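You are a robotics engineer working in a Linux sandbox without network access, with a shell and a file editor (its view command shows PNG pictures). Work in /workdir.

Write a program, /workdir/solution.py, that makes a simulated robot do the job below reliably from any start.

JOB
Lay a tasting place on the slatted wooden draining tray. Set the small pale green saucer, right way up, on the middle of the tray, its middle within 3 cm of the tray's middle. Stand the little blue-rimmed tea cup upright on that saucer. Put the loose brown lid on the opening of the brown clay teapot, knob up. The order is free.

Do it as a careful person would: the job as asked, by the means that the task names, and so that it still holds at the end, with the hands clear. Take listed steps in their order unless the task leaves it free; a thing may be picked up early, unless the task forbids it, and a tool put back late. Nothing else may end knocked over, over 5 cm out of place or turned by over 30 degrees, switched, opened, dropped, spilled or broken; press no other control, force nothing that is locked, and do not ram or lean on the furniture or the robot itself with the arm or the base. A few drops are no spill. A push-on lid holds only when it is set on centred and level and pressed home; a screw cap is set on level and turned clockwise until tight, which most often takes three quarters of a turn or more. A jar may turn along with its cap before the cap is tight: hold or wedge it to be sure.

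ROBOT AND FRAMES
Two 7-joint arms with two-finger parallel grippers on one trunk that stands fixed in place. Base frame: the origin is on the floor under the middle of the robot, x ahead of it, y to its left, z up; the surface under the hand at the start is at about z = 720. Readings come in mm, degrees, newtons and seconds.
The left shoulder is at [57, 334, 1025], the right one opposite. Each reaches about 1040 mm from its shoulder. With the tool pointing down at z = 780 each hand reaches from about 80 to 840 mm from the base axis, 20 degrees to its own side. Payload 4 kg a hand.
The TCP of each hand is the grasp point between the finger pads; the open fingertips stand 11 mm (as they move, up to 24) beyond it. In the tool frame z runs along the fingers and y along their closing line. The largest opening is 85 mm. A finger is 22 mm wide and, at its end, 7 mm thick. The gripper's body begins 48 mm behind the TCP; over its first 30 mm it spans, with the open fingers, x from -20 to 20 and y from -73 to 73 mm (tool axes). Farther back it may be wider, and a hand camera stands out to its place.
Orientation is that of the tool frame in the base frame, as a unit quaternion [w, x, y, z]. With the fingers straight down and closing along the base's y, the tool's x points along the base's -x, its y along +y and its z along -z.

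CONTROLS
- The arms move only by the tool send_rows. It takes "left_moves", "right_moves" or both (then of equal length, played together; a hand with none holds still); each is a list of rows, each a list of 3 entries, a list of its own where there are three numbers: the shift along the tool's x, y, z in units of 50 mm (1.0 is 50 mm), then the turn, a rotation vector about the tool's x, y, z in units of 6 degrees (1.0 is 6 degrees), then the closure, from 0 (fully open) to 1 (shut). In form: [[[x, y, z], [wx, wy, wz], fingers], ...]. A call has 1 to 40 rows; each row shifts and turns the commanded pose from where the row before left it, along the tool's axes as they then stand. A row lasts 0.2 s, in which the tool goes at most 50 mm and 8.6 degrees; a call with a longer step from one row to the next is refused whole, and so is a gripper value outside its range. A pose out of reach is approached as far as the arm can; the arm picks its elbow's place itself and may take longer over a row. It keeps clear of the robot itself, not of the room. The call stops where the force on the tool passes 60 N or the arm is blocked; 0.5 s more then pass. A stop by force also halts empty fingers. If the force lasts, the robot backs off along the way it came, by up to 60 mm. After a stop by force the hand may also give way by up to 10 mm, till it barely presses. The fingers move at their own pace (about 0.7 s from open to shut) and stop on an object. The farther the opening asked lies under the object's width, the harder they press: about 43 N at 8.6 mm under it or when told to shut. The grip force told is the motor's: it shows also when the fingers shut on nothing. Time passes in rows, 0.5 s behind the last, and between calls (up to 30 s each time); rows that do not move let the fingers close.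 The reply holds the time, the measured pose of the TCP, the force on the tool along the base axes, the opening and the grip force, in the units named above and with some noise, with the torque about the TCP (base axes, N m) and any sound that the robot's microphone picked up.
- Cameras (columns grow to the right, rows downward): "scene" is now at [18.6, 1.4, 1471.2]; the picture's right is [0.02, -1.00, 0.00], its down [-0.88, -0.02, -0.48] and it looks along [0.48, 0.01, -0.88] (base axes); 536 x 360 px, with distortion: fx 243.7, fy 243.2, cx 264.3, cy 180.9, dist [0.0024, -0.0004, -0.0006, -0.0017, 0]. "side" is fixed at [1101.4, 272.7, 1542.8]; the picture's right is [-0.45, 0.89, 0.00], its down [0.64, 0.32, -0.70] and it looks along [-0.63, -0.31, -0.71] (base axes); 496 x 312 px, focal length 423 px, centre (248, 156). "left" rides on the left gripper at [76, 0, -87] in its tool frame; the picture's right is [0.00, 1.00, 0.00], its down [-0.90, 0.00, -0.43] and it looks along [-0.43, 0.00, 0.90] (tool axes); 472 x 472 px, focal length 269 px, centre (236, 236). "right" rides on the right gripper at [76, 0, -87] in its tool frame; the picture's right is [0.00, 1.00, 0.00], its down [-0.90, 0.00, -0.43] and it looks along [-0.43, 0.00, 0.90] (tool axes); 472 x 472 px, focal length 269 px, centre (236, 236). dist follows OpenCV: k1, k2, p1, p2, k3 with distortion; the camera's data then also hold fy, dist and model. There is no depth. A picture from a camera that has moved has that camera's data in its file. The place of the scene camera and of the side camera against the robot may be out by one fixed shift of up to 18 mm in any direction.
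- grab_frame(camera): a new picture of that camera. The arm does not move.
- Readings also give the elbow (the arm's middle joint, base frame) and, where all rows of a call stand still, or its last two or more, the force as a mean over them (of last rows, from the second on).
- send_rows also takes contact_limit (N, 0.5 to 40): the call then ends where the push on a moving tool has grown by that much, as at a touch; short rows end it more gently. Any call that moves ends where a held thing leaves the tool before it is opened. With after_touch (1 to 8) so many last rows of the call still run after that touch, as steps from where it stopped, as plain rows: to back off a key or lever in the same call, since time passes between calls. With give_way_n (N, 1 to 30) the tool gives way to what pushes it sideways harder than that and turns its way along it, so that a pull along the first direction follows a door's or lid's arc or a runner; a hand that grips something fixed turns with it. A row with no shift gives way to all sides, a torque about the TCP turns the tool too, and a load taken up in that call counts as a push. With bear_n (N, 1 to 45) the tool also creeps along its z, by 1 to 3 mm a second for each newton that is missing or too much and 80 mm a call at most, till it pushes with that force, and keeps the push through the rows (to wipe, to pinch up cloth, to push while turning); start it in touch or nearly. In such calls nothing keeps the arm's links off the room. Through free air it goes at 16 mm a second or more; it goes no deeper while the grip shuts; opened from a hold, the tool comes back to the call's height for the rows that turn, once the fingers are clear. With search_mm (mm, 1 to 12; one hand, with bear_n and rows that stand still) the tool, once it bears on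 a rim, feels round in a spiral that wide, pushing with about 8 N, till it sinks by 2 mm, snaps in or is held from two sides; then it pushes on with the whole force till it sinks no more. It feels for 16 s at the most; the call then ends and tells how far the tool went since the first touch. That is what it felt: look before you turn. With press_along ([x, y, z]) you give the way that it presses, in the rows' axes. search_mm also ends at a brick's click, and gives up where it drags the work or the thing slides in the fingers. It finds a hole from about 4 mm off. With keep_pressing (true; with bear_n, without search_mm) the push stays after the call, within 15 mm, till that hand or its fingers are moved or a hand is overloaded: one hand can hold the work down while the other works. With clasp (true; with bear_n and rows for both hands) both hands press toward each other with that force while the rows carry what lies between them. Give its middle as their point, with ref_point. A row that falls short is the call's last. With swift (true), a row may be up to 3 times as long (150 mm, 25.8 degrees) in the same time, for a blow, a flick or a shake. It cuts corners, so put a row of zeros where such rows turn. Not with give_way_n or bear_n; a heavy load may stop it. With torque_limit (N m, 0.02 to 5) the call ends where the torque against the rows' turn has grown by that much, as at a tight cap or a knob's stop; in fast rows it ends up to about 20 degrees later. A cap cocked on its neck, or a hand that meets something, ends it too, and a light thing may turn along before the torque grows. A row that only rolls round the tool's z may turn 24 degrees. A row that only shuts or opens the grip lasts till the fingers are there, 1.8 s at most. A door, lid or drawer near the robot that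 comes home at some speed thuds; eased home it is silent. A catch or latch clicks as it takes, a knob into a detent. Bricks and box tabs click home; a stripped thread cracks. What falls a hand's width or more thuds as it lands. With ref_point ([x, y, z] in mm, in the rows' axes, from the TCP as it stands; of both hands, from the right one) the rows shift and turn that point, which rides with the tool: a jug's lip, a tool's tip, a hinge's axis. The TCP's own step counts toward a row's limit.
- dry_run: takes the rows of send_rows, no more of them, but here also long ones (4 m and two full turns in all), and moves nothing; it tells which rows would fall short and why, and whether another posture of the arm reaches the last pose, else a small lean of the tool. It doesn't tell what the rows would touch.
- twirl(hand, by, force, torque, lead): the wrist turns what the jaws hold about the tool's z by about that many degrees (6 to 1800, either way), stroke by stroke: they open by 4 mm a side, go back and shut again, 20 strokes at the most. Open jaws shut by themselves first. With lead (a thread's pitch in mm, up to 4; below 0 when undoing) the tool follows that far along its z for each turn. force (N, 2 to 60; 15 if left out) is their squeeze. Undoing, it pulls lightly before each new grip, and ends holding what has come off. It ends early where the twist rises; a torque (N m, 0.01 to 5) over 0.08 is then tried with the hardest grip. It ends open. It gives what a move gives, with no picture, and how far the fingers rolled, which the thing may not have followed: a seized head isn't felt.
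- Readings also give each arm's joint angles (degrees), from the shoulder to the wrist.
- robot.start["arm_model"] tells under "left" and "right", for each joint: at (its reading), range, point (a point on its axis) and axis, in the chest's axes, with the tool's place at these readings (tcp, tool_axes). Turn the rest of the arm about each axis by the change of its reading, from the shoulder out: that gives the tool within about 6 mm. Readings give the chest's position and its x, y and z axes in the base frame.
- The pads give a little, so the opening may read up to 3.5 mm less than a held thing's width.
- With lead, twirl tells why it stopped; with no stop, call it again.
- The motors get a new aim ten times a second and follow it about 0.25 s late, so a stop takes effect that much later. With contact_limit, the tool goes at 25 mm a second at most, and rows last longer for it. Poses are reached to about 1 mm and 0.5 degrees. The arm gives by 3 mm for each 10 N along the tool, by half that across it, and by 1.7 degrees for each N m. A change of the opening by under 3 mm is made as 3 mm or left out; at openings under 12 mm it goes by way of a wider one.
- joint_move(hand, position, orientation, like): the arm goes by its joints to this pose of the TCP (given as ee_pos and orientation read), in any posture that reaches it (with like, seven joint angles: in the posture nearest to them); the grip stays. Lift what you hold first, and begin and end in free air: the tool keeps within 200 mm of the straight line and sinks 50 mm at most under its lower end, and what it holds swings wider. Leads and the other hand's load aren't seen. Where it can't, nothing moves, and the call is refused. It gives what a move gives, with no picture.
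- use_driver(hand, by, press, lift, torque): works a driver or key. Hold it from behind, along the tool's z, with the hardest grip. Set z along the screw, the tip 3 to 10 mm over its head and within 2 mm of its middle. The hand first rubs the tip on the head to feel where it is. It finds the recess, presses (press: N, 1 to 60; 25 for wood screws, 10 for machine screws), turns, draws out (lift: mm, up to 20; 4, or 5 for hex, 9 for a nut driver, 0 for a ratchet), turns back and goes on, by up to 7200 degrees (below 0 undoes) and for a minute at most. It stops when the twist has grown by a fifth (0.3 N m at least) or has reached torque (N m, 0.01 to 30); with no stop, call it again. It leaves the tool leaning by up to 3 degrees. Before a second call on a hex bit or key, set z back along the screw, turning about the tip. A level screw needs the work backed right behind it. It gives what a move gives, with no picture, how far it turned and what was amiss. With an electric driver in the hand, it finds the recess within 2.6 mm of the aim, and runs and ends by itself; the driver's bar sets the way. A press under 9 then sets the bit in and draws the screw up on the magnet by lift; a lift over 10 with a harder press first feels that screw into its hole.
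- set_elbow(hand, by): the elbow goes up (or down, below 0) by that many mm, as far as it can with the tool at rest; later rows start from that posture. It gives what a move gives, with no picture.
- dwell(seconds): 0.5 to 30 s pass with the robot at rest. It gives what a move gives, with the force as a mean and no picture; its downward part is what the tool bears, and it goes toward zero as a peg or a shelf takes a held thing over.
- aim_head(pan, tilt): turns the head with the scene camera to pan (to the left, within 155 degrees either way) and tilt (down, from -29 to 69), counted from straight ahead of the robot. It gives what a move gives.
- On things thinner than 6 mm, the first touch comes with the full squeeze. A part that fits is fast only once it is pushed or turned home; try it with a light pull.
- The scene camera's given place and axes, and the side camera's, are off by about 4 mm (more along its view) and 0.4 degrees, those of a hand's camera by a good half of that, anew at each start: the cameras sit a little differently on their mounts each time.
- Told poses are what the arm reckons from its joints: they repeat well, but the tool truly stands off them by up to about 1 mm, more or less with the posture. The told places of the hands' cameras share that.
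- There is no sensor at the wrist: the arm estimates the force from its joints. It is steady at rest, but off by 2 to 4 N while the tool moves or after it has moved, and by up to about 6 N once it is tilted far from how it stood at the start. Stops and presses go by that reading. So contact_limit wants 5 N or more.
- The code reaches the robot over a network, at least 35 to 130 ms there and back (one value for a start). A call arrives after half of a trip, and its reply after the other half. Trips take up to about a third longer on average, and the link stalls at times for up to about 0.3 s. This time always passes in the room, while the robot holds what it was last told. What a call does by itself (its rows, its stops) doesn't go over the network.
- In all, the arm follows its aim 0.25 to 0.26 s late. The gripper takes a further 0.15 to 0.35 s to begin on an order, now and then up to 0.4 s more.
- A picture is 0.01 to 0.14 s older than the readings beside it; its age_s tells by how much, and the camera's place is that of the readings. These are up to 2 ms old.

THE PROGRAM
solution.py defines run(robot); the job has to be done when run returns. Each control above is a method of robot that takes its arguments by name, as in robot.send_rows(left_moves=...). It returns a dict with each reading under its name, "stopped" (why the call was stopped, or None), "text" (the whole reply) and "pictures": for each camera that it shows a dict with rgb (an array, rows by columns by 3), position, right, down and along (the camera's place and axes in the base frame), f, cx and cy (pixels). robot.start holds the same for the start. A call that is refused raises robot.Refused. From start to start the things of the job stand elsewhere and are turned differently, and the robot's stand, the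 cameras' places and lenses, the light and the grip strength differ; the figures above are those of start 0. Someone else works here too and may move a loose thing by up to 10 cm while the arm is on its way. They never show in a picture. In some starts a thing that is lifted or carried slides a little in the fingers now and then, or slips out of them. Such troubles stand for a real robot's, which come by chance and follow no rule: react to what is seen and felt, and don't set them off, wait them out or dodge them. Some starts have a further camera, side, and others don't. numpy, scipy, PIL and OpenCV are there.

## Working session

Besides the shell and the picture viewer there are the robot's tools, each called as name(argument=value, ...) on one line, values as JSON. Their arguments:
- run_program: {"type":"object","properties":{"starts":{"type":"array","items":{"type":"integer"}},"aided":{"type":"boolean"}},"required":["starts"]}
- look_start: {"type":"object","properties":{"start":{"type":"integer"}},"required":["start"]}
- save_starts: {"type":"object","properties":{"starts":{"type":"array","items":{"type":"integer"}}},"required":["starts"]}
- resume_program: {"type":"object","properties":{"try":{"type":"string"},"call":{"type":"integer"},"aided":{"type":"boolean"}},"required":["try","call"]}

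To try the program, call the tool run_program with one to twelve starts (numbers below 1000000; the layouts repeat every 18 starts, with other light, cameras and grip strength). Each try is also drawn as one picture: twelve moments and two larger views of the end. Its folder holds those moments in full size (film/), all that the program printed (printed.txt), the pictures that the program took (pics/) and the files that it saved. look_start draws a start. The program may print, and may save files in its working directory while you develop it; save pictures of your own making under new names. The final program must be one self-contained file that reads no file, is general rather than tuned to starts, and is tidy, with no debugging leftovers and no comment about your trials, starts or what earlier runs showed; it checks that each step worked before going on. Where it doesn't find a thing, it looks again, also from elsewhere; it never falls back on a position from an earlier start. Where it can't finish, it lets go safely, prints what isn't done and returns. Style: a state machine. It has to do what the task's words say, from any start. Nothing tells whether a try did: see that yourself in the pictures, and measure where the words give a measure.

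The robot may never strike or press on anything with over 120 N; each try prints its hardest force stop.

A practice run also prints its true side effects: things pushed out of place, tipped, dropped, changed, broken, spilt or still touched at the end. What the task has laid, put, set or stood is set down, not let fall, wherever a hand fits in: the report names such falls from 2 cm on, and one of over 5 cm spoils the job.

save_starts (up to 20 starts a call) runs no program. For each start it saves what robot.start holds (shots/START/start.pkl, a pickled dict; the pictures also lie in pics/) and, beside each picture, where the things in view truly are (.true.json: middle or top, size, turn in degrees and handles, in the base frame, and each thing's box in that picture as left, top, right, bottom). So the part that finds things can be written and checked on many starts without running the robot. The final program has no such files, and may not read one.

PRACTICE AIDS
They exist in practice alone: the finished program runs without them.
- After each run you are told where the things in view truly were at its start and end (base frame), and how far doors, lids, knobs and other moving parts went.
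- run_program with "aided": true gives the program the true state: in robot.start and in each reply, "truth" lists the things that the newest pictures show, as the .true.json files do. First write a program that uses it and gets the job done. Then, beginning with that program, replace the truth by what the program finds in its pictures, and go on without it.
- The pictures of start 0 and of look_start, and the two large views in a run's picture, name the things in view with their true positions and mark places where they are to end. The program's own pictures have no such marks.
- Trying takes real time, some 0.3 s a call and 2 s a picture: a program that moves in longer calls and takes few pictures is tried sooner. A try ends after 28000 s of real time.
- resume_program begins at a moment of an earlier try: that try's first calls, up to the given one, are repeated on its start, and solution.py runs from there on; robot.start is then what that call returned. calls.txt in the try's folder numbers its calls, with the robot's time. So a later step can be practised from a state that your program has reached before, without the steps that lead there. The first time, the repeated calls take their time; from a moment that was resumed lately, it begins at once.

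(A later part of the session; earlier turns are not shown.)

```bash
cd /workdir && cat dev/p3_dev.py dev/build.sh; ls runs/011_start1 runs/011_start1/* | head -80
```

```text
# ======== DEV ONLY
import pickle, builtins, traceback, time
np.set_printoptions(precision=1, suppress=True, linewidth=200)
LOG = open('log.txt', 'w')
def log(*a): builtins.print(*a, file=LOG, flush=True)
def print(*a): builtins.print(*a); log('PRINT', *a)
TRUTH = {}; CUR = {'state': 'init', 'n': 0, 'calls': 0}
NAMES = {'lid': 'teapot lid', 'pot': 'clay teapot', 'cup': 'tea cup', 'saucer': 'saucer'}
def tr(k):
    t = TRUTH.get(NAMES[k]); return t and (t['centre'], t['tilt'])
class Spy:
    def __init__(s, r): s.r = r; s.start = r.start; s.Refused = r.Refused; s.last = r.start; s.note(r.start)
    def note(s, rep):
        for t in rep.get('truth') or []: TRUTH[t['name']] = t
    def __getattr__(s, name):
        def call(**k):
            rep = getattr(s.r, name)(**k); CUR['calls'] += 1; s.note(rep)
            if name == 'grab_frame':
                CUR['n'] += 1; cam = k['camera']; f = '%02d_%s.pkl' % (CUR['n'], CUR['state'])
                seen = [t['name'] for t in rep.get('truth') or []]
                pickle.dump({'pic': rep['pictures'][cam], 'truth': dict(TRUTH), 'seen': seen, 'cam': cam, 'read': {a: v for a, v in s.last.items() if a not in ('pictures', 'truth', 'arm_model')}}, open(f, 'wb'))
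                log('  PIC', CUR['calls'], f, cam, [(a, tr(a)) for a in NAMES if NAMES[a] in seen])
            elif name == 'dry_run':
                if 'fall short' in rep['text']: log('  dry', rep['text'][:200])
            else:
                s.last = rep; h = k.get('hand') or ('left' if 'left_moves' in k else 'right')
                extra = [l for l in rep['text'].split('\n') if 'out of reach' in l or 'sound' in l or 'heard' in l]
                log('  %d %s %s t%.0f' % (CUR['calls'], name[:4], h, rep['t']), rep[h + '_ee_pos'], 'F', rep[h + '_ft_force'], 'w', rep[h + '_width'], 'n', len(k.get(h + '_moves', [])), (rep['stopped'] or '')[:100], *extra)
            return rep
        return call
def wrap(name, show):
    f = getattr(Job, name)
    def g(self, *a, **k):
        r = f(self, *a, **k); show(self, a, r); return r
    setattr(Job, name, g)
def wrap_state(name):
    f = getattr(Job, name)
    def g(self):
        CUR['state'] = name; log('STATE', name, 'call', CUR['calls']); return f(self)
    setattr(Job, name, g)
for _s in State:
    if _s is not State.END: wrap_state(_s.name.lower())
wrap('spot', lambda s, a, r: log('  SPOT', a[0], r, s.where.get(a[0]), tr(a[0]), s.cup_mouth if a[0] == 'cup' else ''))
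wrap('spot_tray', lambda s, a, r: log('  TRAY', s.tray, TRUTH.get('slatted tea tray', {}).get('centre')))
wrap('measure', lambda s, a, r: log('  MEAS', a[1], r, 'exp', a[2], tr(a[1])))
wrap('choose_load', lambda s, a, r: log('  LOAD', r.kind, r.grasp.hand.name, 'roll', r.grasp.roll, 'tilt', r.grasp.tilt, 'hd %.0f %.0f' % (r.heading, r.goal_heading)))
wrap('lower', lambda s, a, r: log('  GAP', s.load.kind, '%.1f' % r, 'xyerr', (s.load.grasp.held_place() - a[0])[:2]))
wrap('remeasure_lid', lambda s, a, r: log('  INHAND', s.load.grasp.tcp, s.lid_as_gripped.tcp))
wrap('verify', lambda s, a, r: log('  VERIFY', a[0], r))
def run(robot):
    t0 = time.process_time()
    try: Job(Spy(robot)).run()
    except Exception:
        log(traceback.format_exc()); raise
    log('CPU', time.process_time() - t0)
#!/bin/bash
cd /workdir
if [ "$1" = final ]; then cat dev/p1_see.py dev/p2_act.py > solution.py; else cat dev/p1_see.py dev/p2_act.py dev/p3_dev.py $1 > solution.py; fi
python3 -c "import ast;ast.parse(open('solution.py').read())"; wc -l solution.py
runs/011_start1/01_survey.pkl
runs/011_start1/02_survey.pkl
runs/011_start1/03_survey.pkl
runs/011_start1/04_pick_lid.pkl
runs/011_start1/05_pick_lid.pkl
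runs/011_start1/06_pick_lid.pkl
runs/011_start1/07_seat_lid.pkl
runs/011_start1/08_seat_lid.pkl
runs/011_start1/09_seat_lid.pkl
runs/011_start1/10_pick_saucer.pkl
runs/011_start1/11_pick_saucer.pkl
runs/011_start1/12_pick_saucer.pkl
runs/011_start1/13_pick_saucer.pkl
runs/011_start1/14_pick_saucer.pkl
runs/011_start1/15_pick_saucer.pkl
runs/011_start1/16_pick_saucer.pkl
runs/011_start1/17_pick_saucer.pkl
runs/011_start1/18_pick_saucer.pkl
runs/011_start1/19_lay_saucer.pkl
runs/011_start1/20_pick_cup.pkl
runs/011_start1/21_pick_cup.pkl
runs/011_start1/22_pick_cup.pkl
runs/011_start1/23_stand_cup.pkl
runs/011_start1/24_stand_cup.pkl
runs/011_start1/25_stand_cup.pkl
runs/011_start1/26_review.pkl
runs/011_start1/27_review.pkl
runs/011_start1/28_review.pkl
runs/011_start1/calls.txt
runs/011_start1/film.png
runs/011_start1/log.txt
runs/011_start1/printed.txt
runs/011_start1/solution.py

runs/011_start1:
01_survey.pkl
02_survey.pkl
03_survey.pkl
04_pick_lid.pkl
05_pick_lid.pkl
06_pick_lid.pkl
07_seat_lid.pkl
08_seat_lid.pkl
09_seat_lid.pkl
10_pick_saucer.pkl
11_pick_saucer.pkl
12_pick_saucer.pkl
13_pick_saucer.pkl
14_pick_saucer.pkl
15_pick_saucer.pkl
16_pick_saucer.pkl
17_pick_saucer.pkl
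18_pick_saucer.pkl
19_lay_saucer.pkl
20_pick_cup.pkl
21_pick_cup.pkl
22_pick_cup.pkl
23_stand_cup.pkl
24_stand_cup.pkl
25_stand_cup.pkl
26_review.pkl
27_review.pkl
28_review.pkl
calls.txt
film
film.png
log.txt
pics
printed.txt
solution.py

runs/011_start1/film:
00_0s.png
01_21s.png
02_39s.png
03_56s.png
04_68s.png
05_90s.png
06_104s.png
07_127s.png
```

```bash
cd /workdir && sed -n 355,395p dev/p2_act.py; cat runs/011_start1/log.txt | cut -c1-220
```

```text
                return view
        raise Setback("the tray is not to be seen")

    def measure(self, view, kind, expected, within):
        """The place of a thing that should show near the expected one."""
        for score, place in see_round(view, kind, expected[2], around(expected, within + 10)):
            if score > 0.2 and apart(place, expected) < within:
                return place
        raise Setback(f"the {kind} is not where it was")

    def lid_is_on(self):
        pot = self.where["pot"]
        return mouth_is_covered(self.look_down(pot, pot[2] + 310), pot)

    def saucer_is_on(self):
        view = self.locate_tray()
        return (self.spot("saucer", [view], around(self.tray.middle, 120))
                and apart(self.where["saucer"], self.tray.middle) < SAUCER_SLACK)

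    def cup_is_on(self):
        last = self.where["saucer"]
        view = self.look_down(last, last[2] + 280)
        return (all([self.spot(kind, [view], around(last, 120)) for kind in ("saucer", "cup")])
                and not self.cup_mouth and apart(self.where["cup"], self.where["saucer"]) < CUP_SLACK)

    def verify(self, kind):
        """Looks whether a step of the job holds, and keeps count of it."""
        self.done.discard(kind)
        if getattr(self, kind + "_is_on")():
            self.done.add(kind)
        return kind in self.done

    # ---- planning

    def crowding(self, pose, opening, ignored):
        """Zero where the gripper has room at this pose, over one where it would touch something."""
        gaps = [np.inf]
        for *offset, radius in gripper_balls(opening):
            ball = pose[0] + pose[1] @ offset
            things = [(apart(ball, place) - SHAPES[kind].spread, place[2] + SHAPES[kind].top)
                      for kind, place in self.where.items() if kind not in ignored]
STATE survey call 0
  1 send left t1 [490.3, 234.4, 1047.6] F [0.0, 0.0, 0.0] w 85.1 n 1 
  2 join left t8 [420.1, 469.8, 1039.7] F [-0.8, -1.4, -0.7] w 85.1 n 0 
  3 send right t9 [490.1, -234.9, 1040.9] F [0.6, 0.5, -0.6] w 85.1 n 1 
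  4 join right t15 [419.9, -469.6, 1040.2] F [-0.3, -0.4, -0.3] w 85.1 n 0 
  5 send right t18 [568.1, -99.8, 1039.1] F [0.3, -0.2, -0.5] w 85.1 n 12 
  PIC 6 01_survey.pkl right [('lid', ([417.0, 54.0, 740.0], 0)), ('pot', ([427.0, 332.0, 760.0], 0)), ('cup', ([419.0, -85.0, 741.0], 0)), ('saucer', ([414.0, -250.0, 726.0], 0))]
  7 send right t21 [368.1, -250.5, 1039.5] F [0.6, 0.5, 0.3] w 85.1 n 9 
  PIC 8 02_survey.pkl right [('lid', ([417.0, 54.0, 740.0], 0)), ('pot', ([427.0, 332.0, 760.0], 0)), ('cup', ([419.0, -85.0, 741.0], 0)), ('saucer', ([414.0, -250.0, 726.0], 0))]
  9 send right t24 [420.0, -470.4, 1040.6] F [-0.1, 1.4, -1.5] w 85.1 n 8 
  10 send left t26 [367.3, 250.2, 1039.7] F [-1.3, -0.3, -0.6] w 85.1 n 8 
  PIC 11 03_survey.pkl left [('lid', ([417.0, 54.0, 740.0], 0)), ('pot', ([427.0, 332.0, 760.0], 0)), ('cup', ([419.0, -85.0, 741.0], 0)), ('saucer', ([414.0, -250.0, 726.0], 0))]
  TRAY Tray(middle=array([635., -45., 755.]), yaw=0) [639.0, -50.0, 737.0]
  SPOT pot True [428.1 330.2 720. ] ([427.0, 332.0, 760.0], 0) 
  SPOT lid True [412.   55.2 720. ] ([417.0, 54.0, 740.0], 0) 
  SPOT saucer True [ 409.4 -247.2  720. ] ([414.0, -250.0, 726.0], 0) 
  SPOT cup True [419.3 -83.5 720. ] ([419.0, -85.0, 741.0], 0) None
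STATE decide call 11
STATE pick_lid call 11
  12 send left t31 [379.1, 55.1, 908.5] F [-1.1, -0.1, -1.4] w 85.1 n 8 
  PIC 13 04_pick_lid.pkl left [('lid', ([417.0, 54.0, 740.0], 0)), ('pot', ([427.0, 332.0, 760.0], 0)), ('cup', ([419.0, -85.0, 741.0], 0)), ('saucer', ([414.0, -250.0, 726.0], 0))]
  SPOT lid True [418.1  49.1 720. ] ([417.0, 54.0, 740.0], 0) 
  LOAD lid left roll 180 tilt 0 hd -38 -1
  15 send left t34 [365.2, 90.8, 835.1] F [-0.5, -0.7, 1.3] w 85.1 n 10 
  PIC 16 05_pick_lid.pkl left [('lid', ([417.0, 54.0, 740.0], 0)), ('pot', ([427.0, 332.0, 760.0], 0)), ('cup', ([419.0, -85.0, 741.0], 0)), ('saucer', ([414.0, -250.0, 726.0], 0))]
  MEAS lid [414.8  50.7 720.7] exp [418.1  49.1 720. ] ([417.0, 54.0, 740.0], 0)
  17 send left t36 [415.4, 50.3, 826.3] F [-1.1, -0.7, 0.5] w 45.2 n 5 
  18 send left t39 [414.2, 50.9, 770.1] F [-1.0, 0.8, 0.1] w 45.2 n 12 
  PIC 19 06_pick_lid.pkl left [('lid', ([417.0, 54.0, 740.0], 0)), ('pot', ([427.0, 332.0, 760.0], 0)), ('cup', ([419.0, -85.0, 741.0], 0)), ('saucer', ([414.0, -250.0, 726.0], 0))]
  MEAS lid [415.1  49.8 722.2] exp [414.8  50.7 720. ] ([417.0, 54.0, 740.0], 0)
  20 send left t40 [414.5, 51.0, 770.6] F [-0.6, 1.4, 0.2] w 19.3 n 2 
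STATE seat_lid call 20
  21 send left t42 [414.2, 50.7, 823.4] F [-0.9, -0.2, -0.2] w 19.3 n 6 
  22 send left t46 [360.3, 331.3, 875.6] F [-0.7, -0.2, -0.7] w 19.3 n 13 
  PIC 23 07_seat_lid.pkl left [('lid', ([360.0, 331.0, 845.0], 0)), ('pot', ([427.0, 332.0, 760.0], 0)), ('cup', ([419.0, -85.0, 741.0], 0)), ('saucer', ([414.0, -250.0, 726.0], 0))]
  SPOT pot True [428.6 330.4 720. ] ([427.0, 332.0, 760.0], 0) 
  INHAND [-0.5  5.2 51.7] [-0.8  5.2 49.5]
  24 send left t47 [428.1, 335.8, 870.9] F [-0.7, -0.8, -0.5] w 19.3 n 5 
  25 send left t48 [428.5, 335.5, 852.8] F [-0.3, -1.3, 0.1] w 19.3 n 2 
  26 send left t50 [428.8, 335.7, 844.2] F [-0.4, -1.1, -0.1] w 19.3 n 12 stopped in row 7 (left hand): the force on the tool changed by as much as was asked; the commanded p
  GAP lid 3.5 xyerr [0.7 0.1]
  27 send left t51 [428.7, 335.6, 850.2] F [0.2, -0.2, 0.2] w 19.3 n 1 
  28 send left t52 [428.5, 335.5, 870.2] F [-0.1, -0.6, -0.8] w 19.3 n 2 
  29 send left t54 [360.2, 336.5, 878.7] F [0.9, -1.4, -0.3] w 19.3 n 3 
  PIC 30 08_seat_lid.pkl left [('lid', ([361.0, 336.0, 848.0], 1)), ('pot', ([427.0, 332.0, 760.0], 0)), ('cup', ([419.0, -85.0, 741.0], 0)), ('saucer', ([414.0, -250.0, 726.0], 0))]
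  SPOT pot True [428.5 330.4 720. ] ([427.0, 332.0, 760.0], 0) 
  INHAND [-0.5  5.4 52.2] [-1.4  5.4 49.9]
  31 send left t55 [429.8, 335.8, 870.3] F [-0.6, 0.6, -0.2] w 19.3 n 5 
  32 send left t56 [427.1, 335.4, 853.7] F [0.0, 0.3, 1.4] w 19.3 n 2 
  33 send left t59 [428.5, 335.4, 839.3] F [-0.7, 1.5, 1.1] w 19.3 n 12 stopped in row 11 (left hand): the force on the tool changed by as much as was asked; the commanded 
  GAP lid -1.9 xyerr [ 0.4 -0.4]
  34 send left t61 [428.5, 335.4, 839.3] F [-0.4, 1.6, 0.7] w 45.2 n 2 
  35 send left t62 [428.0, 335.3, 899.5] F [-1.2, -0.5, -0.9] w 45.2 n 4 
  36 send left t64 [396.9, 330.7, 918.6] F [0.0, 0.0, -0.9] w 85.1 n 6 
  PIC 37 09_seat_lid.pkl left [('lid', ([429.0, 335.0, 809.0], 0)), ('pot', ([427.0, 332.0, 760.0], 0)), ('cup', ([419.0, -85.0, 741.0], 0)), ('saucer', ([414.0, -250.0, 726.0], 0))]
  VERIFY lid True
STATE decide call 37
STATE pick_saucer call 37
  38 send left t68 [478.0, -44.5, 1034.6] F [-0.3, 0.1, 0.4] w 85.1 n 13 
  PIC 39 10_pick_saucer.pkl left [('lid', ([429.0, 335.0, 809.0], 0)), ('pot', ([427.0, 332.0, 760.0], 0)), ('cup', ([419.0, -85.0, 741.0], 0)), ('saucer', ([414.0, -250.0, 726.0], 0))]
  TRAY Tray(middle=array([640., -55., 755.]), yaw=0) [639.0, -50.0, 737.0]
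  SPOT saucer False [ 409.4 -247.2  720. ] ([414.0, -250.0, 726.0], 0) 
  VERIFY saucer False
  40 send left t71 [377.0, -246.4, 909.4] F [-0.5, 0.1, -0.7] w 85.1 n 9 
  PIC 41 11_pick_saucer.pkl left [('lid', ([429.0, 335.0, 809.0], 0)), ('pot', ([427.0, 332.0, 760.0], 0)), ('cup', ([419.0, -85.0, 741.0], 0)), ('saucer', ([414.0, -250.0, 726.0], 0))]
  SPOT saucer True [ 414.6 -255.1  720. ] ([414.0, -250.0, 726.0], 0) 
  LOAD saucer left roll 90 tilt 50.0 hd -44 -49
  43 send left t77 [354.9, -199.2, 818.1] F [-3.1, -2.6, -1.5] w 20.0 n 23 
  44 send left t78 [361.8, -204.8, 766.9] F [-2.0, -3.0, 0.2] w 20.0 n 3 
  45 send left t82 [362.0, -204.6, 748.1] F [-2.0, -1.3, -0.9] w 20.0 n 13 stopped in row 13 (left hand): the force on the tool changed by as much as was asked; the commanded 
  46 send left t82 [363.0, -204.3, 748.8] F [-2.1, -1.1, -1.7] w 20.0 n 1 
  PIC 47 12_pick_saucer.pkl left [('lid', ([429.0, 335.0, 809.0], 0)), ('pot', ([427.0, 332.0, 760.0], 0)), ('cup', ([419.0, -85.0, 741.0], 0)), ('saucer', ([414.0, -250.0, 726.0], 0))]
PRINT PICK_SAUCER: the saucer is not where it was
STATE recover call 47
  48 send left t84 [340.2, -184.0, 774.9] F [0.1, -2.0, -2.7] w 20.0 n 4 
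STATE decide call 48
STATE pick_saucer call 48
  49 send left t90 [482.6, -54.9, 1034.0] F [0.1, -0.5, 0.7] w 85.1 n 24 
  PIC 50 13_pick_saucer.pkl left [('lid', ([429.0, 335.0, 809.0], 0)), ('pot', ([427.0, 332.0, 760.0], 0)), ('cup', ([419.0, -85.0, 741.0], 0)), ('saucer', ([414.0, -250.0, 726.0], 0))]
  TRAY Tray(middle=array([640., -55., 755.]), yaw=0) [639.0, -50.0, 737.0]
  SPOT saucer False [ 414.6 -255.1  720. ] ([414.0, -250.0, 726.0], 0) 
  VERIFY saucer False
  51 send left t92 [382.0, -255.1, 908.6] F [0.3, -2.1, -0.1] w 85.1 n 9 
  PIC 52 14_pick_saucer.pkl left [('lid', ([429.0, 335.0, 809.0], 0)), ('pot', ([427.0, 332.0, 760.0], 0)), ('cup', ([419.0, -85.0, 741.0], 0)), ('saucer', ([414.0, -250.0, 726.0], 0))]
  SPOT saucer True [ 414.6 -255.1  720. ] ([414.0, -250.0, 726.0], 0) 
  LOAD saucer left roll 90 tilt 50.0 hd -44 -49
  54 send left t99 [355.1, -198.1, 818.9] F [-2.3, -1.8, -0.8] w 20.0 n 23 
  55 send left t100 [362.6, -204.4, 766.5] F [-1.4, -0.7, -0.7] w 20.0 n 3 
  56 send left t103 [361.4, -203.9, 748.3] F [-0.9, -2.0, -0.5] w 20.0 n 13 stopped in row 13 (left hand): the force on the tool changed by as much as was asked; the commanded 
  57 send left t104 [362.3, -204.9, 748.9] F [-2.0, -0.4, -0.4] w 20.0 n 1 
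  PIC 58 15_pick_saucer.pkl left [('lid', ([429.0, 335.0, 809.0], 0)), ('pot', ([427.0, 332.0, 760.0], 0)), ('cup', ([419.0, -85.0, 741.0], 0)), ('saucer', ([414.0, -250.0, 726.0], 0))]
PRINT PICK_SAUCER: the saucer is not where it was
STATE recover call 58
  59 send left t106 [340.4, -184.4, 774.9] F [-1.1, -0.9, -1.0] w 20.0 n 5 
STATE decide call 59
STATE pick_saucer call 59
  60 send left t111 [483.3, -54.6, 1034.4] F [-1.2, 0.3, -1.3] w 85.1 n 24 
  PIC 61 16_pick_saucer.pkl left [('lid', ([429.0, 335.0, 809.0], 0)), ('pot', ([427.0, 332.0, 760.0], 0)), ('cup', ([419.0, -85.0, 741.0], 0)), ('saucer', ([414.0, -250.0, 726.0], 0))]
  TRAY Tray(middle=array([640., -55., 755.]), yaw=0) [639.0, -50.0, 737.0]
  SPOT saucer False [ 414.6 -255.1  720. ] ([414.0, -250.0, 726.0], 0) 
  VERIFY saucer False
  62 send left t114 [383.5, -255.6, 908.4] F [-2.3, -0.4, 1.7] w 85.1 n 9 
  PIC 63 17_pick_saucer.pkl left [('lid', ([429.0, 335.0, 809.0], 0)), ('pot', ([427.0, 332.0, 760.0], 0)), ('cup', ([419.0, -85.0, 741.0], 0)), ('saucer', ([414.0, -250.0, 726.0], 0))]
  SPOT saucer True [ 414.8 -255.5  720. ] ([414.0, -250.0, 726.0], 0) 
  64 send left t119 [420.0, 470.6, 1039.5] F [-0.8, -1.1, -0.6] w 85.1 n 21 
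  LOAD saucer right roll -90 tilt 50.0 hd 87 -4
  66 send right t127 [411.3, -337.8, 818.5] F [-2.2, 1.1, 0.6] w 19.6 n 30 
  67 send right t128 [411.2, -328.5, 766.5] F [-2.6, 0.0, 1.3] w 19.6 n 3 
  68 send right t132 [411.7, -328.6, 747.8] F [-1.0, 1.4, 1.1] w 19.3 n 13 stopped in row 13 (right hand): the force on the tool changed by as much as was asked; the commanded
  69 send right t132 [411.5, -327.0, 748.5] F [-1.3, 1.6, 0.7] w 19.6 n 1 
  PIC 70 18_pick_saucer.pkl right [('lid', ([429.0, 335.0, 809.0], 0)), ('pot', ([427.0, 332.0, 760.0], 0)), ('cup', ([419.0, -85.0, 741.0], 0)), ('saucer', ([414.0, -250.0, 726.0], 0))]
  MEAS saucer [ 415.6 -259.5  724.4] exp [ 414.8 -255.5  720. ] ([414.0, -250.0, 726.0], 0)
  71 send right t135 [412.4, -305.0, 748.2] F [-2.5, -0.4, 0.7] w 19.6 n 8 
  72 send right t136 [412.6, -304.9, 749.1] F [-1.4, -0.4, 1.7] w 5.9 n 2 
  74 send right t142 [416.4, -223.9, 836.3] F [-1.2, -0.2, -2.2] w 4.3 n 23 
  75 send right t143 [416.9, -223.7, 835.0] F [-1.5, 0.8, -0.5] w 4.3 n 5 stopped in row 3 (right hand): the force on the tool changed by as much as was asked; the commanded 
  76 send right t144 [417.2, -222.8, 835.0] F [-1.3, 0.7, -1.1] w 16.0 n 2 
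  77 send right t146 [416.7, -223.7, 817.6] F [0.9, -0.5, 0.7] w 16.0 n 5 
  78 send right t147 [416.6, -223.7, 817.5] F [0.8, -0.5, 0.5] w 10.4 n 2 
  79 send right t150 [414.4, -291.4, 783.2] F [-1.8, 2.1, 0.0] w 10.4 n 12 
STATE lay_saucer call 79
  80 send right t152 [413.8, -291.3, 846.7] F [-2.4, 2.3, -0.9] w 10.4 n 7 
  81 send right t158 [592.5, -50.6, 842.9] F [2.0, 0.7, -1.1] w 10.4 n 24 
  82 send right t164 [592.6, -50.3, 794.3] F [1.3, 0.5, 1.8] w 10.4 n 29 stopped in row 27 (right hand): the force on the tool changed by as much as was asked; the commanded
  83 send right t165 [592.8, -51.3, 794.1] F [0.9, 0.0, 0.7] w 19.6 n 2 
  84 send right t167 [557.7, -47.1, 786.1] F [2.9, 0.4, 0.1] w 19.6 n 7 
  85 send right t168 [557.6, -47.7, 845.7] F [3.3, 0.8, -2.1] w 19.6 n 4 
  86 send right t172 [482.2, -54.1, 1033.4] F [1.3, -1.0, 0.1] w 85.1 n 15 
  PIC 87 19_lay_saucer.pkl right [('lid', ([429.0, 335.0, 809.0], 0)), ('pot', ([427.0, 332.0, 760.0], 0)), ('cup', ([419.0, -85.0, 741.0], 0)), ('saucer', ([633.0, -54.0, 761.0], 0))]
  TRAY Tray(middle=array([635., -45., 755.]), yaw=0) [639.0, -50.0, 737.0]
  SPOT saucer True [628.1 -51.  755. ] ([633.0, -54.0, 761.0], 0) 
  VERIFY saucer True
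STATE decide call 87
STATE pick_cup call 87
  88 send right t174 [386.5, -83.9, 909.4] F [2.8, -1.8, -0.3] w 85.1 n 6 
  PIC 89 20_pick_cup.pkl right [('lid', ([429.0, 335.0, 809.0], 0)), ('pot', ([427.0, 332.0, 760.0], 0)), ('cup', ([419.0, -85.0, 741.0], 0)), ('saucer', ([633.0, -54.0, 761.0], 0))]
  SPOT cup True [414.5 -83.4 720. ] ([419.0, -85.0, 741.0], 0) None
  90 send right t179 [418.9, -469.7, 1038.5] F [1.2, 0.2, 1.1] w 85.1 n 13 
  LOAD cup left roll 180 tilt 25 hd -49 -34
  92 send left t184 [370.3, -32.8, 825.5] F [-0.7, -0.4, -0.6] w 85.1 n 17 
  PIC 93 21_pick_cup.pkl left [('lid', ([429.0, 335.0, 809.0], 0)), ('pot', ([427.0, 332.0, 760.0], 0)), ('cup', ([419.0, -85.0, 741.0], 0)), ('saucer', ([633.0, -54.0, 761.0], 0))]
  MEAS cup [416.1 -88.2 720.8] exp [414.5 -83.4 720. ] ([419.0, -85.0, 741.0], 0)
  94 send left t185 [417.2, -87.2, 814.4] F [-0.5, -1.6, -0.1] w 85.1 n 5 
  95 send left t188 [416.5, -88.4, 760.6] F [-0.5, -1.5, 0.1] w 85.1 n 11 
  PIC 96 22_pick_cup.pkl left [('lid', ([429.0, 335.0, 809.0], 0)), ('pot', ([427.0, 332.0, 760.0], 0)), ('cup', ([419.0, -85.0, 741.0], 0)), ('saucer', ([633.0, -54.0, 761.0], 0))]
  MEAS cup [415.9 -88.6 721. ] exp [416.1 -88.2 720. ] ([419.0, -85.0, 741.0], 0)
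  97 send left t190 [416.5, -88.3, 760.9] F [-0.6, -1.6, 0.0] w 60.8 n 2 
STATE stand_cup call 97
  98 send left t192 [416.7, -88.6, 813.4] F [-2.1, -2.5, -1.8] w 60.8 n 6 
  99 send left t194 [572.3, -13.5, 829.3] F [-1.8, -2.0, -0.1] w 60.5 n 7 
  PIC 100 23_stand_cup.pkl left [('lid', ([429.0, 335.0, 809.0], 0)), ('pot', ([427.0, 332.0, 760.0], 0)), ('cup', ([573.0, -13.0, 811.0], 4)), ('saucer', ([633.0, -54.0, 761.0], 0))]
  SPOT saucer True [631.7 -58.2 755. ] ([633.0, -54.0, 761.0], 0) 
  101 send left t195 [573.3, -13.4, 826.3] F [-0.8, -0.3, -0.8] w 60.5 n 1 
  102 send left t196 [575.9, -20.7, 830.0] F [-0.9, -0.6, -2.3] w 60.5 n 1 
  PIC 103 24_stand_cup.pkl left [('lid', ([429.0, 335.0, 809.0], 0)), ('pot', ([427.0, 332.0, 760.0], 0)), ('cup', ([576.0, -21.0, 811.0], 4)), ('saucer', ([633.0, -54.0, 761.0], 0))]
  SPOT saucer True [631.7 -58.3 755. ] ([633.0, -54.0, 761.0], 0) 
  MEAS cup [573.1 -24.9 788.8] exp [575.5 -20.7 789.1] ([576.0, -21.0, 811.0], 4)
  104 send left t198 [634.9, -54.3, 825.9] F [-0.9, -0.1, -0.4] w 60.5 n 5 
  105 send left t199 [633.8, -54.3, 812.4] F [-1.1, -1.4, -0.2] w 60.5 n 2 
  106 send left t201 [634.4, -54.8, 808.6] F [-0.4, -0.9, 2.3] w 60.5 n 12 stopped in row 7 (left hand): the force on the tool changed by as much as was asked; the commanded p
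  GAP cup 8.2 xyerr [-0.2 -0.7]
  107 send left t202 [634.4, -54.8, 808.5] F [-0.6, -1.0, 1.4] w 85.1 n 2 
  108 send left t204 [634.9, -54.1, 868.6] F [-1.1, -2.8, -1.4] w 85.1 n 4 
  109 send left t206 [600.0, -58.5, 924.1] F [0.2, -0.2, -0.5] w 85.1 n 8 
  PIC 110 25_stand_cup.pkl left [('lid', ([429.0, 335.0, 809.0], 0)), ('pot', ([427.0, 332.0, 760.0], 0)), ('cup', ([636.0, -55.0, 788.0], 0)), ('saucer', ([634.0, -54.0, 761.0], 0))]
  SPOT saucer True [634.3 -59.3 755. ] ([634.0, -54.0, 761.0], 0) 
  SPOT cup True [637.2 -59.6 755. ] ([636.0, -55.0, 788.0], 0) None
  VERIFY cup True
STATE decide call 110
STATE review call 110
  111 send left t210 [397.7, 331.7, 920.2] F [-0.2, -1.5, -0.3] w 85.1 n 13 
  PIC 112 26_review.pkl left [('lid', ([429.0, 335.0, 809.0], 0)), ('pot', ([427.0, 332.0, 760.0], 0)), ('cup', ([636.0, -55.0, 788.0], 0)), ('saucer', ([634.0, -54.0, 761.0], 0))]
  VERIFY lid True
  113 send left t213 [478.0, -45.2, 1034.0] F [-0.6, -0.7, -0.6] w 85.1 n 13 
  PIC 114 27_review.pkl left [('lid', ([429.0, 335.0, 809.0], 0)), ('pot', ([427.0, 332.0, 760.0], 0)), ('cup', ([636.0, -55.0, 788.0], 0)), ('saucer', ([634.0, -54.0, 761.0], 0))]
  TRAY Tray(middle=array([640., -55., 755.]), yaw=0) [639.0, -50.0, 737.0]
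  SPOT saucer True [634.  -58.8 755. ] ([634.0, -54.0, 761.0], 0) 
  VERIFY saucer True
  115 send left t216 [603.1, -58.8, 923.7] F [-0.3, -1.2, -0.4] w 85.1 n 7 
  PIC 116 28_review.pkl left [('lid', ([429.0, 335.0, 809.0], 0)), ('pot', ([427.0, 332.0, 760.0], 0)), ('cup', ([636.0, -55.0, 788.0], 0)), ('saucer', ([634.0, -54.0, 761.0], 0))]
  SPOT saucer True [634.1 -59.6 755. ] ([634.0, -54.0, 761.0], 0) 
  SPOT cup True [637.  -59.8 755. ] ([636.0, -55.0, 788.0], 0) None
  VERIFY cup True
STATE finish call 116
  117 send left t220 [420.4, 471.3, 1040.7] F [0.4, -1.8, 0.4] w 85.1 n 17 
CPU 5.940671168
```

```bash
cd /workdir && cat runs/011_start3/log.txt | cut -c1-220
```

```text
STATE survey call 0
  1 send left t1 [534.8, 98.5, 997.9] F [0.0, 0.0, 0.0] w 85.2 n 1 
  2 join left t8 [420.0, 469.9, 1040.3] F [1.2, -1.4, 0.7] w 85.2 n 0 
  3 send right t8 [496.8, -382.1, 1020.2] F [1.1, 1.6, 0.8] w 85.2 n 1 
  4 join right t18 [419.8, -470.0, 1039.6] F [1.1, 2.5, -0.8] w 85.2 n 0 
  5 send right t22 [565.6, -99.1, 1037.4] F [0.8, -2.0, 0.5] w 85.2 n 12 
  PIC 6 01_survey.pkl right [('lid', ([471.0, -75.0, 740.0], 0)), ('pot', ([495.0, 321.0, 760.0], 0)), ('cup', ([471.0, -452.0, 741.0], 0)), ('saucer', ([449.0, -335.0, 726.0], 0))]
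  7 send right t24 [368.3, -250.9, 1038.1] F [-0.5, 1.1, 0.5] w 85.2 n 9 
  PIC 8 02_survey.pkl right [('lid', ([471.0, -75.0, 740.0], 0)), ('pot', ([495.0, 321.0, 760.0], 0)), ('cup', ([471.0, -452.0, 741.0], 0)), ('saucer', ([449.0, -335.0, 726.0], 0))]
  9 send right t27 [420.4, -470.2, 1041.2] F [-0.9, 2.7, -0.6] w 85.2 n 8 
  10 send left t29 [366.8, 250.0, 1038.4] F [0.9, -1.0, -0.6] w 85.2 n 8 
  PIC 11 03_survey.pkl left [('lid', ([471.0, -75.0, 740.0], 0)), ('pot', ([495.0, 321.0, 760.0], 0)), ('cup', ([471.0, -452.0, 741.0], 0)), ('saucer', ([449.0, -335.0, 726.0], 0))]
  TRAY Tray(middle=array([ 700., -230.,  755.]), yaw=0) [700.0, -231.0, 737.0]
  SPOT pot True [495.8 319.6 720. ] ([495.0, 321.0, 760.0], 0) 
  SPOT lid True [469.2 -74.5 720. ] ([471.0, -75.0, 740.0], 0) 
  SPOT saucer True [ 449.2 -334.6  720. ] ([449.0, -335.0, 726.0], 0) 
  SPOT cup True [ 470. -447.  720.] ([471.0, -452.0, 741.0], 0) None
STATE decide call 11
STATE pick_lid call 11
  12 send left t35 [437.3, -75.0, 909.7] F [0.3, -0.5, 0.6] w 85.2 n 11 
  PIC 13 04_pick_lid.pkl left [('lid', ([471.0, -75.0, 740.0], 0)), ('pot', ([495.0, 321.0, 760.0], 0)), ('cup', ([471.0, -452.0, 741.0], 0)), ('saucer', ([449.0, -335.0, 726.0], 0))]
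  SPOT lid True [472.  -72.5 720. ] ([471.0, -75.0, 740.0], 0) 
  LOAD lid left roll 180 tilt 0 hd -44 -2
  15 send left t38 [424.3, -25.4, 836.0] F [-0.2, 0.6, 2.5] w 85.2 n 11 
  PIC 16 05_pick_lid.pkl left [('lid', ([471.0, -75.0, 740.0], 0)), ('pot', ([495.0, 321.0, 760.0], 0)), ('cup', ([471.0, -452.0, 741.0], 0)), ('saucer', ([449.0, -335.0, 726.0], 0))]
  MEAS lid [472.5 -73.4 717.1] exp [472.  -72.5 720. ] ([471.0, -75.0, 740.0], 0)
  17 send left t40 [472.7, -72.6, 825.0] F [0.3, -1.8, 0.2] w 45.1 n 5 
  18 send left t42 [472.6, -73.6, 770.0] F [-0.1, -0.3, 2.9] w 45.1 n 11 
  PIC 19 06_pick_lid.pkl left [('lid', ([471.0, -75.0, 740.0], 0)), ('pot', ([495.0, 321.0, 760.0], 0)), ('cup', ([471.0, -452.0, 741.0], 0)), ('saucer', ([449.0, -335.0, 726.0], 0))]
  MEAS lid [472.5 -73.5 718.1] exp [472.5 -73.4 720. ] ([471.0, -75.0, 740.0], 0)
  20 send left t44 [472.6, -73.3, 770.6] F [-0.1, 0.7, 1.8] w 19.6 n 2 
STATE seat_lid call 20
  21 send left t46 [472.5, -73.5, 823.5] F [0.3, -1.1, -0.3] w 19.6 n 6 
  22 send left t50 [429.2, 321.4, 877.9] F [1.3, 0.0, 0.9] w 19.6 n 17 
  PIC 23 07_seat_lid.pkl left [('lid', ([429.0, 322.0, 847.0], 1)), ('pot', ([495.0, 321.0, 760.0], 0)), ('cup', ([471.0, -452.0, 741.0], 0)), ('saucer', ([449.0, -335.0, 726.0], 0))]
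  SPOT pot True [495.3 320.1 720. ] ([495.0, 321.0, 760.0], 0) 
  INHAND [-0.  -2.8 51.7] [ 1.4 -2.8 53.6]
  24 send left t52 [495.3, 317.2, 870.3] F [1.2, -1.2, -0.1] w 19.2 n 5 
  25 send left t53 [494.9, 317.7, 853.1] F [0.4, -0.2, -0.5] w 19.2 n 2 
  26 send left t55 [496.0, 317.7, 840.8] F [0.8, -0.1, 0.8] w 19.2 n 12 stopped in row 9 (left hand): the force on the tool changed by as much as was asked; the commanded p
  GAP lid 0.1 xyerr [0.8 0.4]
  27 send left t57 [496.0, 317.7, 840.8] F [0.8, -0.2, -0.4] w 45.1 n 2 
  28 send left t58 [495.4, 317.9, 901.4] F [-0.7, 0.7, 1.1] w 45.1 n 4 
  29 send left t61 [463.3, 320.6, 918.4] F [1.0, -0.5, 0.1] w 85.2 n 6 
  PIC 30 08_seat_lid.pkl left [('lid', ([496.0, 318.0, 809.0], 0)), ('pot', ([495.0, 321.0, 760.0], 0)), ('cup', ([471.0, -452.0, 741.0], 0)), ('saucer', ([449.0, -335.0, 726.0], 0))]
  VERIFY lid True
STATE decide call 30
STATE pick_saucer call 30
  31 send left t63 [418.7, 469.3, 1040.6] F [-0.1, -1.3, 0.1] w 85.2 n 7 
  32 send right t66 [542.9, -229.5, 1034.1] F [-1.0, -0.9, -1.5] w 85.2 n 9 
  PIC 33 09_pick_saucer.pkl right [('lid', ([496.0, 318.0, 809.0], 0)), ('pot', ([495.0, 321.0, 760.0], 0)), ('cup', ([471.0, -452.0, 741.0], 0)), ('saucer', ([449.0, -335.0, 726.0], 0))]
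  TRAY Tray(middle=array([ 700., -230.,  755.]), yaw=0) [700.0, -231.0, 737.0]
  SPOT saucer False [ 449.2 -334.6  720. ] ([449.0, -335.0, 726.0], 0) 
  VERIFY saucer False
  34 send right t68 [416.5, -335.1, 909.1] F [0.1, 0.7, 1.3] w 85.2 n 8 
  PIC 35 10_pick_saucer.pkl right [('lid', ([496.0, 318.0, 809.0], 0)), ('pot', ([495.0, 321.0, 760.0], 0)), ('cup', ([471.0, -452.0, 741.0], 0)), ('saucer', ([449.0, -335.0, 726.0], 0))]
  SPOT saucer True [ 448.7 -335.1  720. ] ([449.0, -335.0, 726.0], 0) 
  36 send right t70 [420.1, -469.5, 1041.2] F [-0.6, 1.1, -1.4] w 85.2 n 7 
  LOAD saucer left roll 90 tilt 50.0 hd -60 -41
  38 send left t78 [407.7, -264.2, 820.0] F [0.8, 0.0, -0.5] w 20.4 n 26 
  39 send left t80 [411.7, -272.3, 765.7] F [1.0, 0.1, 0.1] w 20.4 n 3 
  40 send left t82 [412.0, -272.2, 748.7] F [1.3, -0.1, 1.4] w 20.4 n 13 stopped in row 12 (left hand): the force on the tool changed by as much as was asked; the commanded 
  41 send left t83 [412.1, -272.1, 749.5] F [2.3, -0.3, 0.0] w 20.4 n 1 
  PIC 42 11_pick_saucer.pkl left [('lid', ([496.0, 318.0, 809.0], 0)), ('pot', ([495.0, 321.0, 760.0], 0)), ('cup', ([471.0, -452.0, 741.0], 0)), ('saucer', ([449.0, -335.0, 726.0], 0))]
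  MEAS saucer [ 444.3 -332.3  724.8] exp [ 448.7 -335.1  720. ] ([449.0, -335.0, 726.0], 0)
  43 send left t86 [423.3, -292.5, 750.1] F [2.4, 0.7, -0.7] w 20.4 n 8 
  44 send left t87 [424.0, -292.7, 750.6] F [2.9, 0.9, 1.4] w 5.5 n 2 
  dry left hand would fall short: row 5 (row 5: joint 4 at its end (1 is at the shoulder); short by 22.0 mm and 11.0 degrees; no clear posture reaches the last pose from here; it does with the tool turned b
STATE lay_saucer call 45
  46 send left t90 [424.2, -293.5, 846.1] F [2.3, 1.5, -0.9] w 4.0 n 10 
  47 send left t92 [566.9, -235.2, 847.1] F [0.8, 0.7, 0.6] w 0.0 n 11 stopped in row 7 (left hand): the held thing left the tool; the commanded pose is now the measured o
PRINT LAY_SAUCER: stopped in row 7 (left hand): the held thing left the tool; the commanded pose is now the measured one
STATE recover call 47
  48 send left t93 [566.9, -234.8, 847.1] F [0.6, 0.4, 0.7] w 19.9 n 2 
  49 send left t95 [546.1, -212.1, 872.2] F [2.6, 1.3, -0.2] w 19.9 n 5 
STATE decide call 49
STATE pick_saucer call 49
  50 send left t100 [420.3, 470.0, 1041.4] F [0.6, -0.9, -0.6] w 19.9 n 23 
  51 send right t103 [543.2, -229.5, 1033.6] F [-0.8, 0.4, -0.3] w 85.2 n 9 
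  PIC 52 12_pick_saucer.pkl right [('lid', ([496.0, 318.0, 809.0], 0)), ('pot', ([495.0, 321.0, 760.0], 0)), ('cup', ([471.0, -452.0, 741.0], 0)), ('saucer', ([508.0, -302.0, 726.0], 0))]
  TRAY Tray(middle=array([ 700., -230.,  755.]), yaw=0) [700.0, -231.0, 737.0]
  SPOT saucer False [ 598.5 -270.9  755. ] ([508.0, -302.0, 726.0], 0) 
  VERIFY saucer False
  53 send right t105 [566.6, -272.3, 944.6] F [-0.8, 1.7, 0.8] w 85.2 n 5 
  PIC 54 13_pick_saucer.pkl right [('lid', ([496.0, 318.0, 809.0], 0)), ('pot', ([495.0, 321.0, 760.0], 0)), ('cup', ([471.0, -452.0, 741.0], 0)), ('saucer', ([508.0, -302.0, 726.0], 0))]
  SPOT saucer True [ 508.4 -301.5  720. ] ([508.0, -302.0, 726.0], 0) 
  55 send right t106 [475.7, -301.0, 909.2] F [-0.2, -0.6, 0.2] w 85.2 n 5 
  PIC 56 14_pick_saucer.pkl right [('lid', ([496.0, 318.0, 809.0], 0)), ('pot', ([495.0, 321.0, 760.0], 0)), ('cup', ([471.0, -452.0, 741.0], 0)), ('saucer', ([508.0, -302.0, 726.0], 0))]
  SPOT saucer True [ 507.9 -301.2  720. ] ([508.0, -302.0, 726.0], 0) 
  57 send right t109 [420.6, -470.4, 1040.8] F [-0.5, 2.3, -2.1] w 85.2 n 8 
  LOAD saucer left roll 90 tilt 50.0 hd -85 -41
  59 send left t116 [502.5, -219.5, 819.3] F [0.1, 0.2, 0.5] w 19.9 n 29 
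  60 send left t117 [500.9, -227.8, 766.7] F [1.6, 2.3, -0.2] w 19.9 n 3 
  61 send left t120 [501.2, -229.0, 748.3] F [2.3, 0.7, 0.3] w 19.6 n 13 stopped in row 13 (left hand): the force on the tool changed by as much as was asked; the commanded 
  62 send left t121 [501.7, -228.2, 749.7] F [2.5, 1.5, -0.9] w 19.9 n 1 
  PIC 63 15_pick_saucer.pkl left [('lid', ([496.0, 318.0, 809.0], 0)), ('pot', ([495.0, 321.0, 760.0], 0)), ('cup', ([471.0, -452.0, 741.0], 0)), ('saucer', ([508.0, -302.0, 726.0], 0))]
  MEAS saucer [ 504.9 -294.5  725.5] exp [ 507.9 -301.2  720. ] ([508.0, -302.0, 726.0], 0)
  64 send left t123 [502.5, -251.9, 748.5] F [2.2, 0.9, -1.1] w 19.9 n 8 
  65 send left t124 [503.0, -251.9, 749.3] F [1.3, 0.7, 0.5] w 6.0 n 2 
  dry left hand would fall short: row 5 (row 5: the arm is stretched; short by 26.0 mm and 13.0 degrees; no clear posture reaches the last pose from here; it does with the tool turned by [-30.0, -3.0, 0.0] 
STATE lay_saucer call 66
  67 send left t127 [502.1, -253.4, 845.9] F [2.0, 1.5, -1.6] w 4.3 n 10 
  68 send left t131 [664.9, -198.9, 843.5] F [2.3, -1.0, 0.2] w 4.0 n 18 
  69 send left t138 [664.5, -198.8, 786.5] F [-0.1, 1.7, 1.7] w 4.3 n 29 
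  70 send left t139 [664.5, -198.9, 786.4] F [1.2, 0.8, -0.2] w 19.9 n 2 
  71 send left t141 [638.7, -175.5, 785.6] F [1.4, -0.7, 0.5] w 19.9 n 6 
  72 send left t142 [639.1, -176.0, 845.3] F [0.6, 0.9, 0.7] w 19.9 n 4 
  73 send left t147 [420.8, 471.6, 1038.4] F [0.8, -0.5, 0.2] w 19.9 n 22 
  74 send right t150 [542.8, -229.7, 1034.0] F [-1.9, -0.1, 2.1] w 85.2 n 9 
  PIC 75 16_lay_saucer.pkl right [('lid', ([496.0, 318.0, 809.0], 0)), ('pot', ([495.0, 321.0, 760.0], 0)), ('cup', ([471.0, -452.0, 741.0], 0)), ('saucer', ([712.0, -240.0, 761.0], 0))]
  TRAY Tray(middle=array([ 700., -230.,  755.]), yaw=0) [700.0, -231.0, 737.0]
  SPOT saucer True [ 711.  -239.5  755. ] ([712.0, -240.0, 761.0], 0) 
  VERIFY saucer True
STATE decide call 75
STATE pick_cup call 75
  76 send right t153 [438.1, -448.0, 909.8] F [-1.1, 1.5, 0.3] w 85.2 n 9 
  PIC 77 17_pick_cup.pkl right [('lid', ([496.0, 318.0, 809.0], 0)), ('pot', ([495.0, 321.0, 760.0], 0)), ('cup', ([471.0, -452.0, 741.0], 0)), ('saucer', ([712.0, -240.0, 761.0], 0))]
  SPOT cup True [ 470.3 -452.6  720. ] ([471.0, -452.0, 741.0], 0) None
  LOAD cup right roll 180 tilt 25 hd 59 8
  79 send right t156 [436.9, -510.8, 825.1] F [-0.9, 0.3, 0.5] w 85.2 n 13 
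  PIC 80 18_pick_cup.pkl right [('lid', ([496.0, 318.0, 809.0], 0)), ('pot', ([495.0, 321.0, 760.0], 0)), ('cup', ([471.0, -452.0, 741.0], 0)), ('saucer', ([712.0, -240.0, 761.0], 0))]
  MEAS cup [ 471.6 -452.6  718.6] exp [ 470.3 -452.6  720. ] ([471.0, -452.0, 741.0], 0)
  81 send right t158 [471.3, -451.7, 815.0] F [-1.5, 0.2, 0.3] w 85.2 n 5 
  82 send right t161 [471.8, -454.0, 760.5] F [-0.6, 0.5, 0.8] w 85.2 n 12 
  PIC 83 19_pick_cup.pkl right [('lid', ([496.0, 318.0, 809.0], 0)), ('pot', ([495.0, 321.0, 760.0], 0)), ('cup', ([471.0, -452.0, 741.0], 0)), ('saucer', ([712.0, -240.0, 761.0], 0))]
  MEAS cup [ 471.5 -453.   718.7] exp [ 471.6 -452.6  720. ] ([471.0, -452.0, 741.0], 0)
  84 send right t163 [471.5, -453.9, 760.7] F [-0.1, 0.3, 0.8] w 64.8 n 2 
STATE stand_cup call 84
  85 send right t165 [471.4, -454.5, 813.2] F [-0.7, 1.0, -0.6] w 64.8 n 6 
  86 send right t168 [644.3, -249.1, 829.8] F [0.2, 0.3, -1.0] w 64.3 n 11 
  PIC 87 20_stand_cup.pkl right [('lid', ([496.0, 318.0, 809.0], 0)), ('pot', ([495.0, 321.0, 760.0], 0)), ('cup', ([647.0, -250.0, 810.0], 1)), ('saucer', ([712.0, -240.0, 761.0], 0))]
  SPOT saucer True [ 711.3 -239.3  755. ] ([712.0, -240.0, 761.0], 0) 
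  MEAS cup [ 645.2 -249.5  787.2] exp [ 645.3 -248.4  789.1] ([647.0, -250.0, 810.0], 1)
  88 send right t170 [709.2, -239.1, 825.5] F [-1.7, -0.8, -0.5] w 64.3 n 5 
  89 send right t171 [710.6, -238.9, 812.4] F [0.0, 1.2, 1.4] w 64.3 n 2 
  90 send right t173 [711.2, -238.7, 808.0] F [0.3, 0.9, 0.1] w 64.3 n 12 stopped in row 7 (right hand): the force on the tool changed by as much as was asked; the commanded 
  GAP cup 7.8 xyerr [0.8 0.2]
  91 send right t174 [710.3, -239.0, 807.9] F [0.9, 1.7, -0.1] w 85.2 n 2 
  92 send right t176 [710.0, -238.9, 867.4] F [-0.1, 0.5, -1.4] w 84.8 n 4 
  93 send right t177 [679.5, -239.4, 924.1] F [0.4, -0.6, -0.7] w 84.8 n 4 
  PIC 94 21_stand_cup.pkl right [('lid', ([496.0, 318.0, 809.0], 0)), ('pot', ([495.0, 321.0, 760.0], 0)), ('cup', ([714.0, -240.0, 788.0], 0)), ('saucer', ([712.0, -240.0, 761.0], 0))]
  SPOT saucer True [ 711.4 -240.1  755. ] ([712.0, -240.0, 761.0], 0) 
  SPOT cup True [ 712.5 -239.9  755. ] ([714.0, -240.0, 788.0], 0) None
  VERIFY cup True
STATE decide call 94
STATE review call 94
  95 send right t180 [421.0, -470.1, 1040.7] F [0.8, 0.5, -0.8] w 84.8 n 12 
  96 send left t183 [463.2, 320.6, 919.5] F [-1.2, -1.3, 0.0] w 85.2 n 7 
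  PIC 97 22_review.pkl left [('lid', ([496.0, 318.0, 809.0], 0)), ('pot', ([495.0, 321.0, 760.0], 0)), ('cup', ([714.0, -240.0, 788.0], 0)), ('saucer', ([712.0, -240.0, 761.0], 0))]
  VERIFY lid True
  98 send left t186 [420.2, 469.0, 1039.8] F [0.1, -1.2, 1.2] w 85.2 n 7 
  99 send right t188 [543.9, -229.4, 1032.8] F [0.1, 1.3, 1.6] w 84.8 n 9 
  PIC 100 23_review.pkl right [('lid', ([496.0, 318.0, 809.0], 0)), ('pot', ([495.0, 321.0, 760.0], 0)), ('cup', ([714.0, -240.0, 788.0], 0)), ('saucer', ([712.0, -240.0, 761.0], 0))]
  TRAY Tray(middle=array([ 700., -230.,  755.]), yaw=0) [700.0, -231.0, 737.0]
  SPOT saucer True [ 711.8 -240.   755. ] ([712.0, -240.0, 761.0], 0) 
  VERIFY saucer True
  101 send right t190 [679.6, -240.5, 923.7] F [-0.4, 0.6, -0.4] w 85.2 n 7 
  PIC 102 24_review.pkl right [('lid', ([496.0, 318.0, 809.0], 0)), ('pot', ([495.0, 321.0, 760.0], 0)), ('cup', ([714.0, -240.0, 788.0], 0)), ('saucer', ([712.0, -240.0, 761.0], 0))]
  SPOT saucer True [ 711.2 -239.5  755. ] ([712.0, -240.0, 761.0], 0) 
  SPOT cup True [ 712.4 -239.3  755. ] ([714.0, -240.0, 788.0], 0) None
  VERIFY cup True
STATE finish call 102
  103 send right t194 [418.5, -469.1, 1040.0] F [0.4, 2.5, -0.7] w 85.2 n 12 
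CPU 5.397674350000001
```

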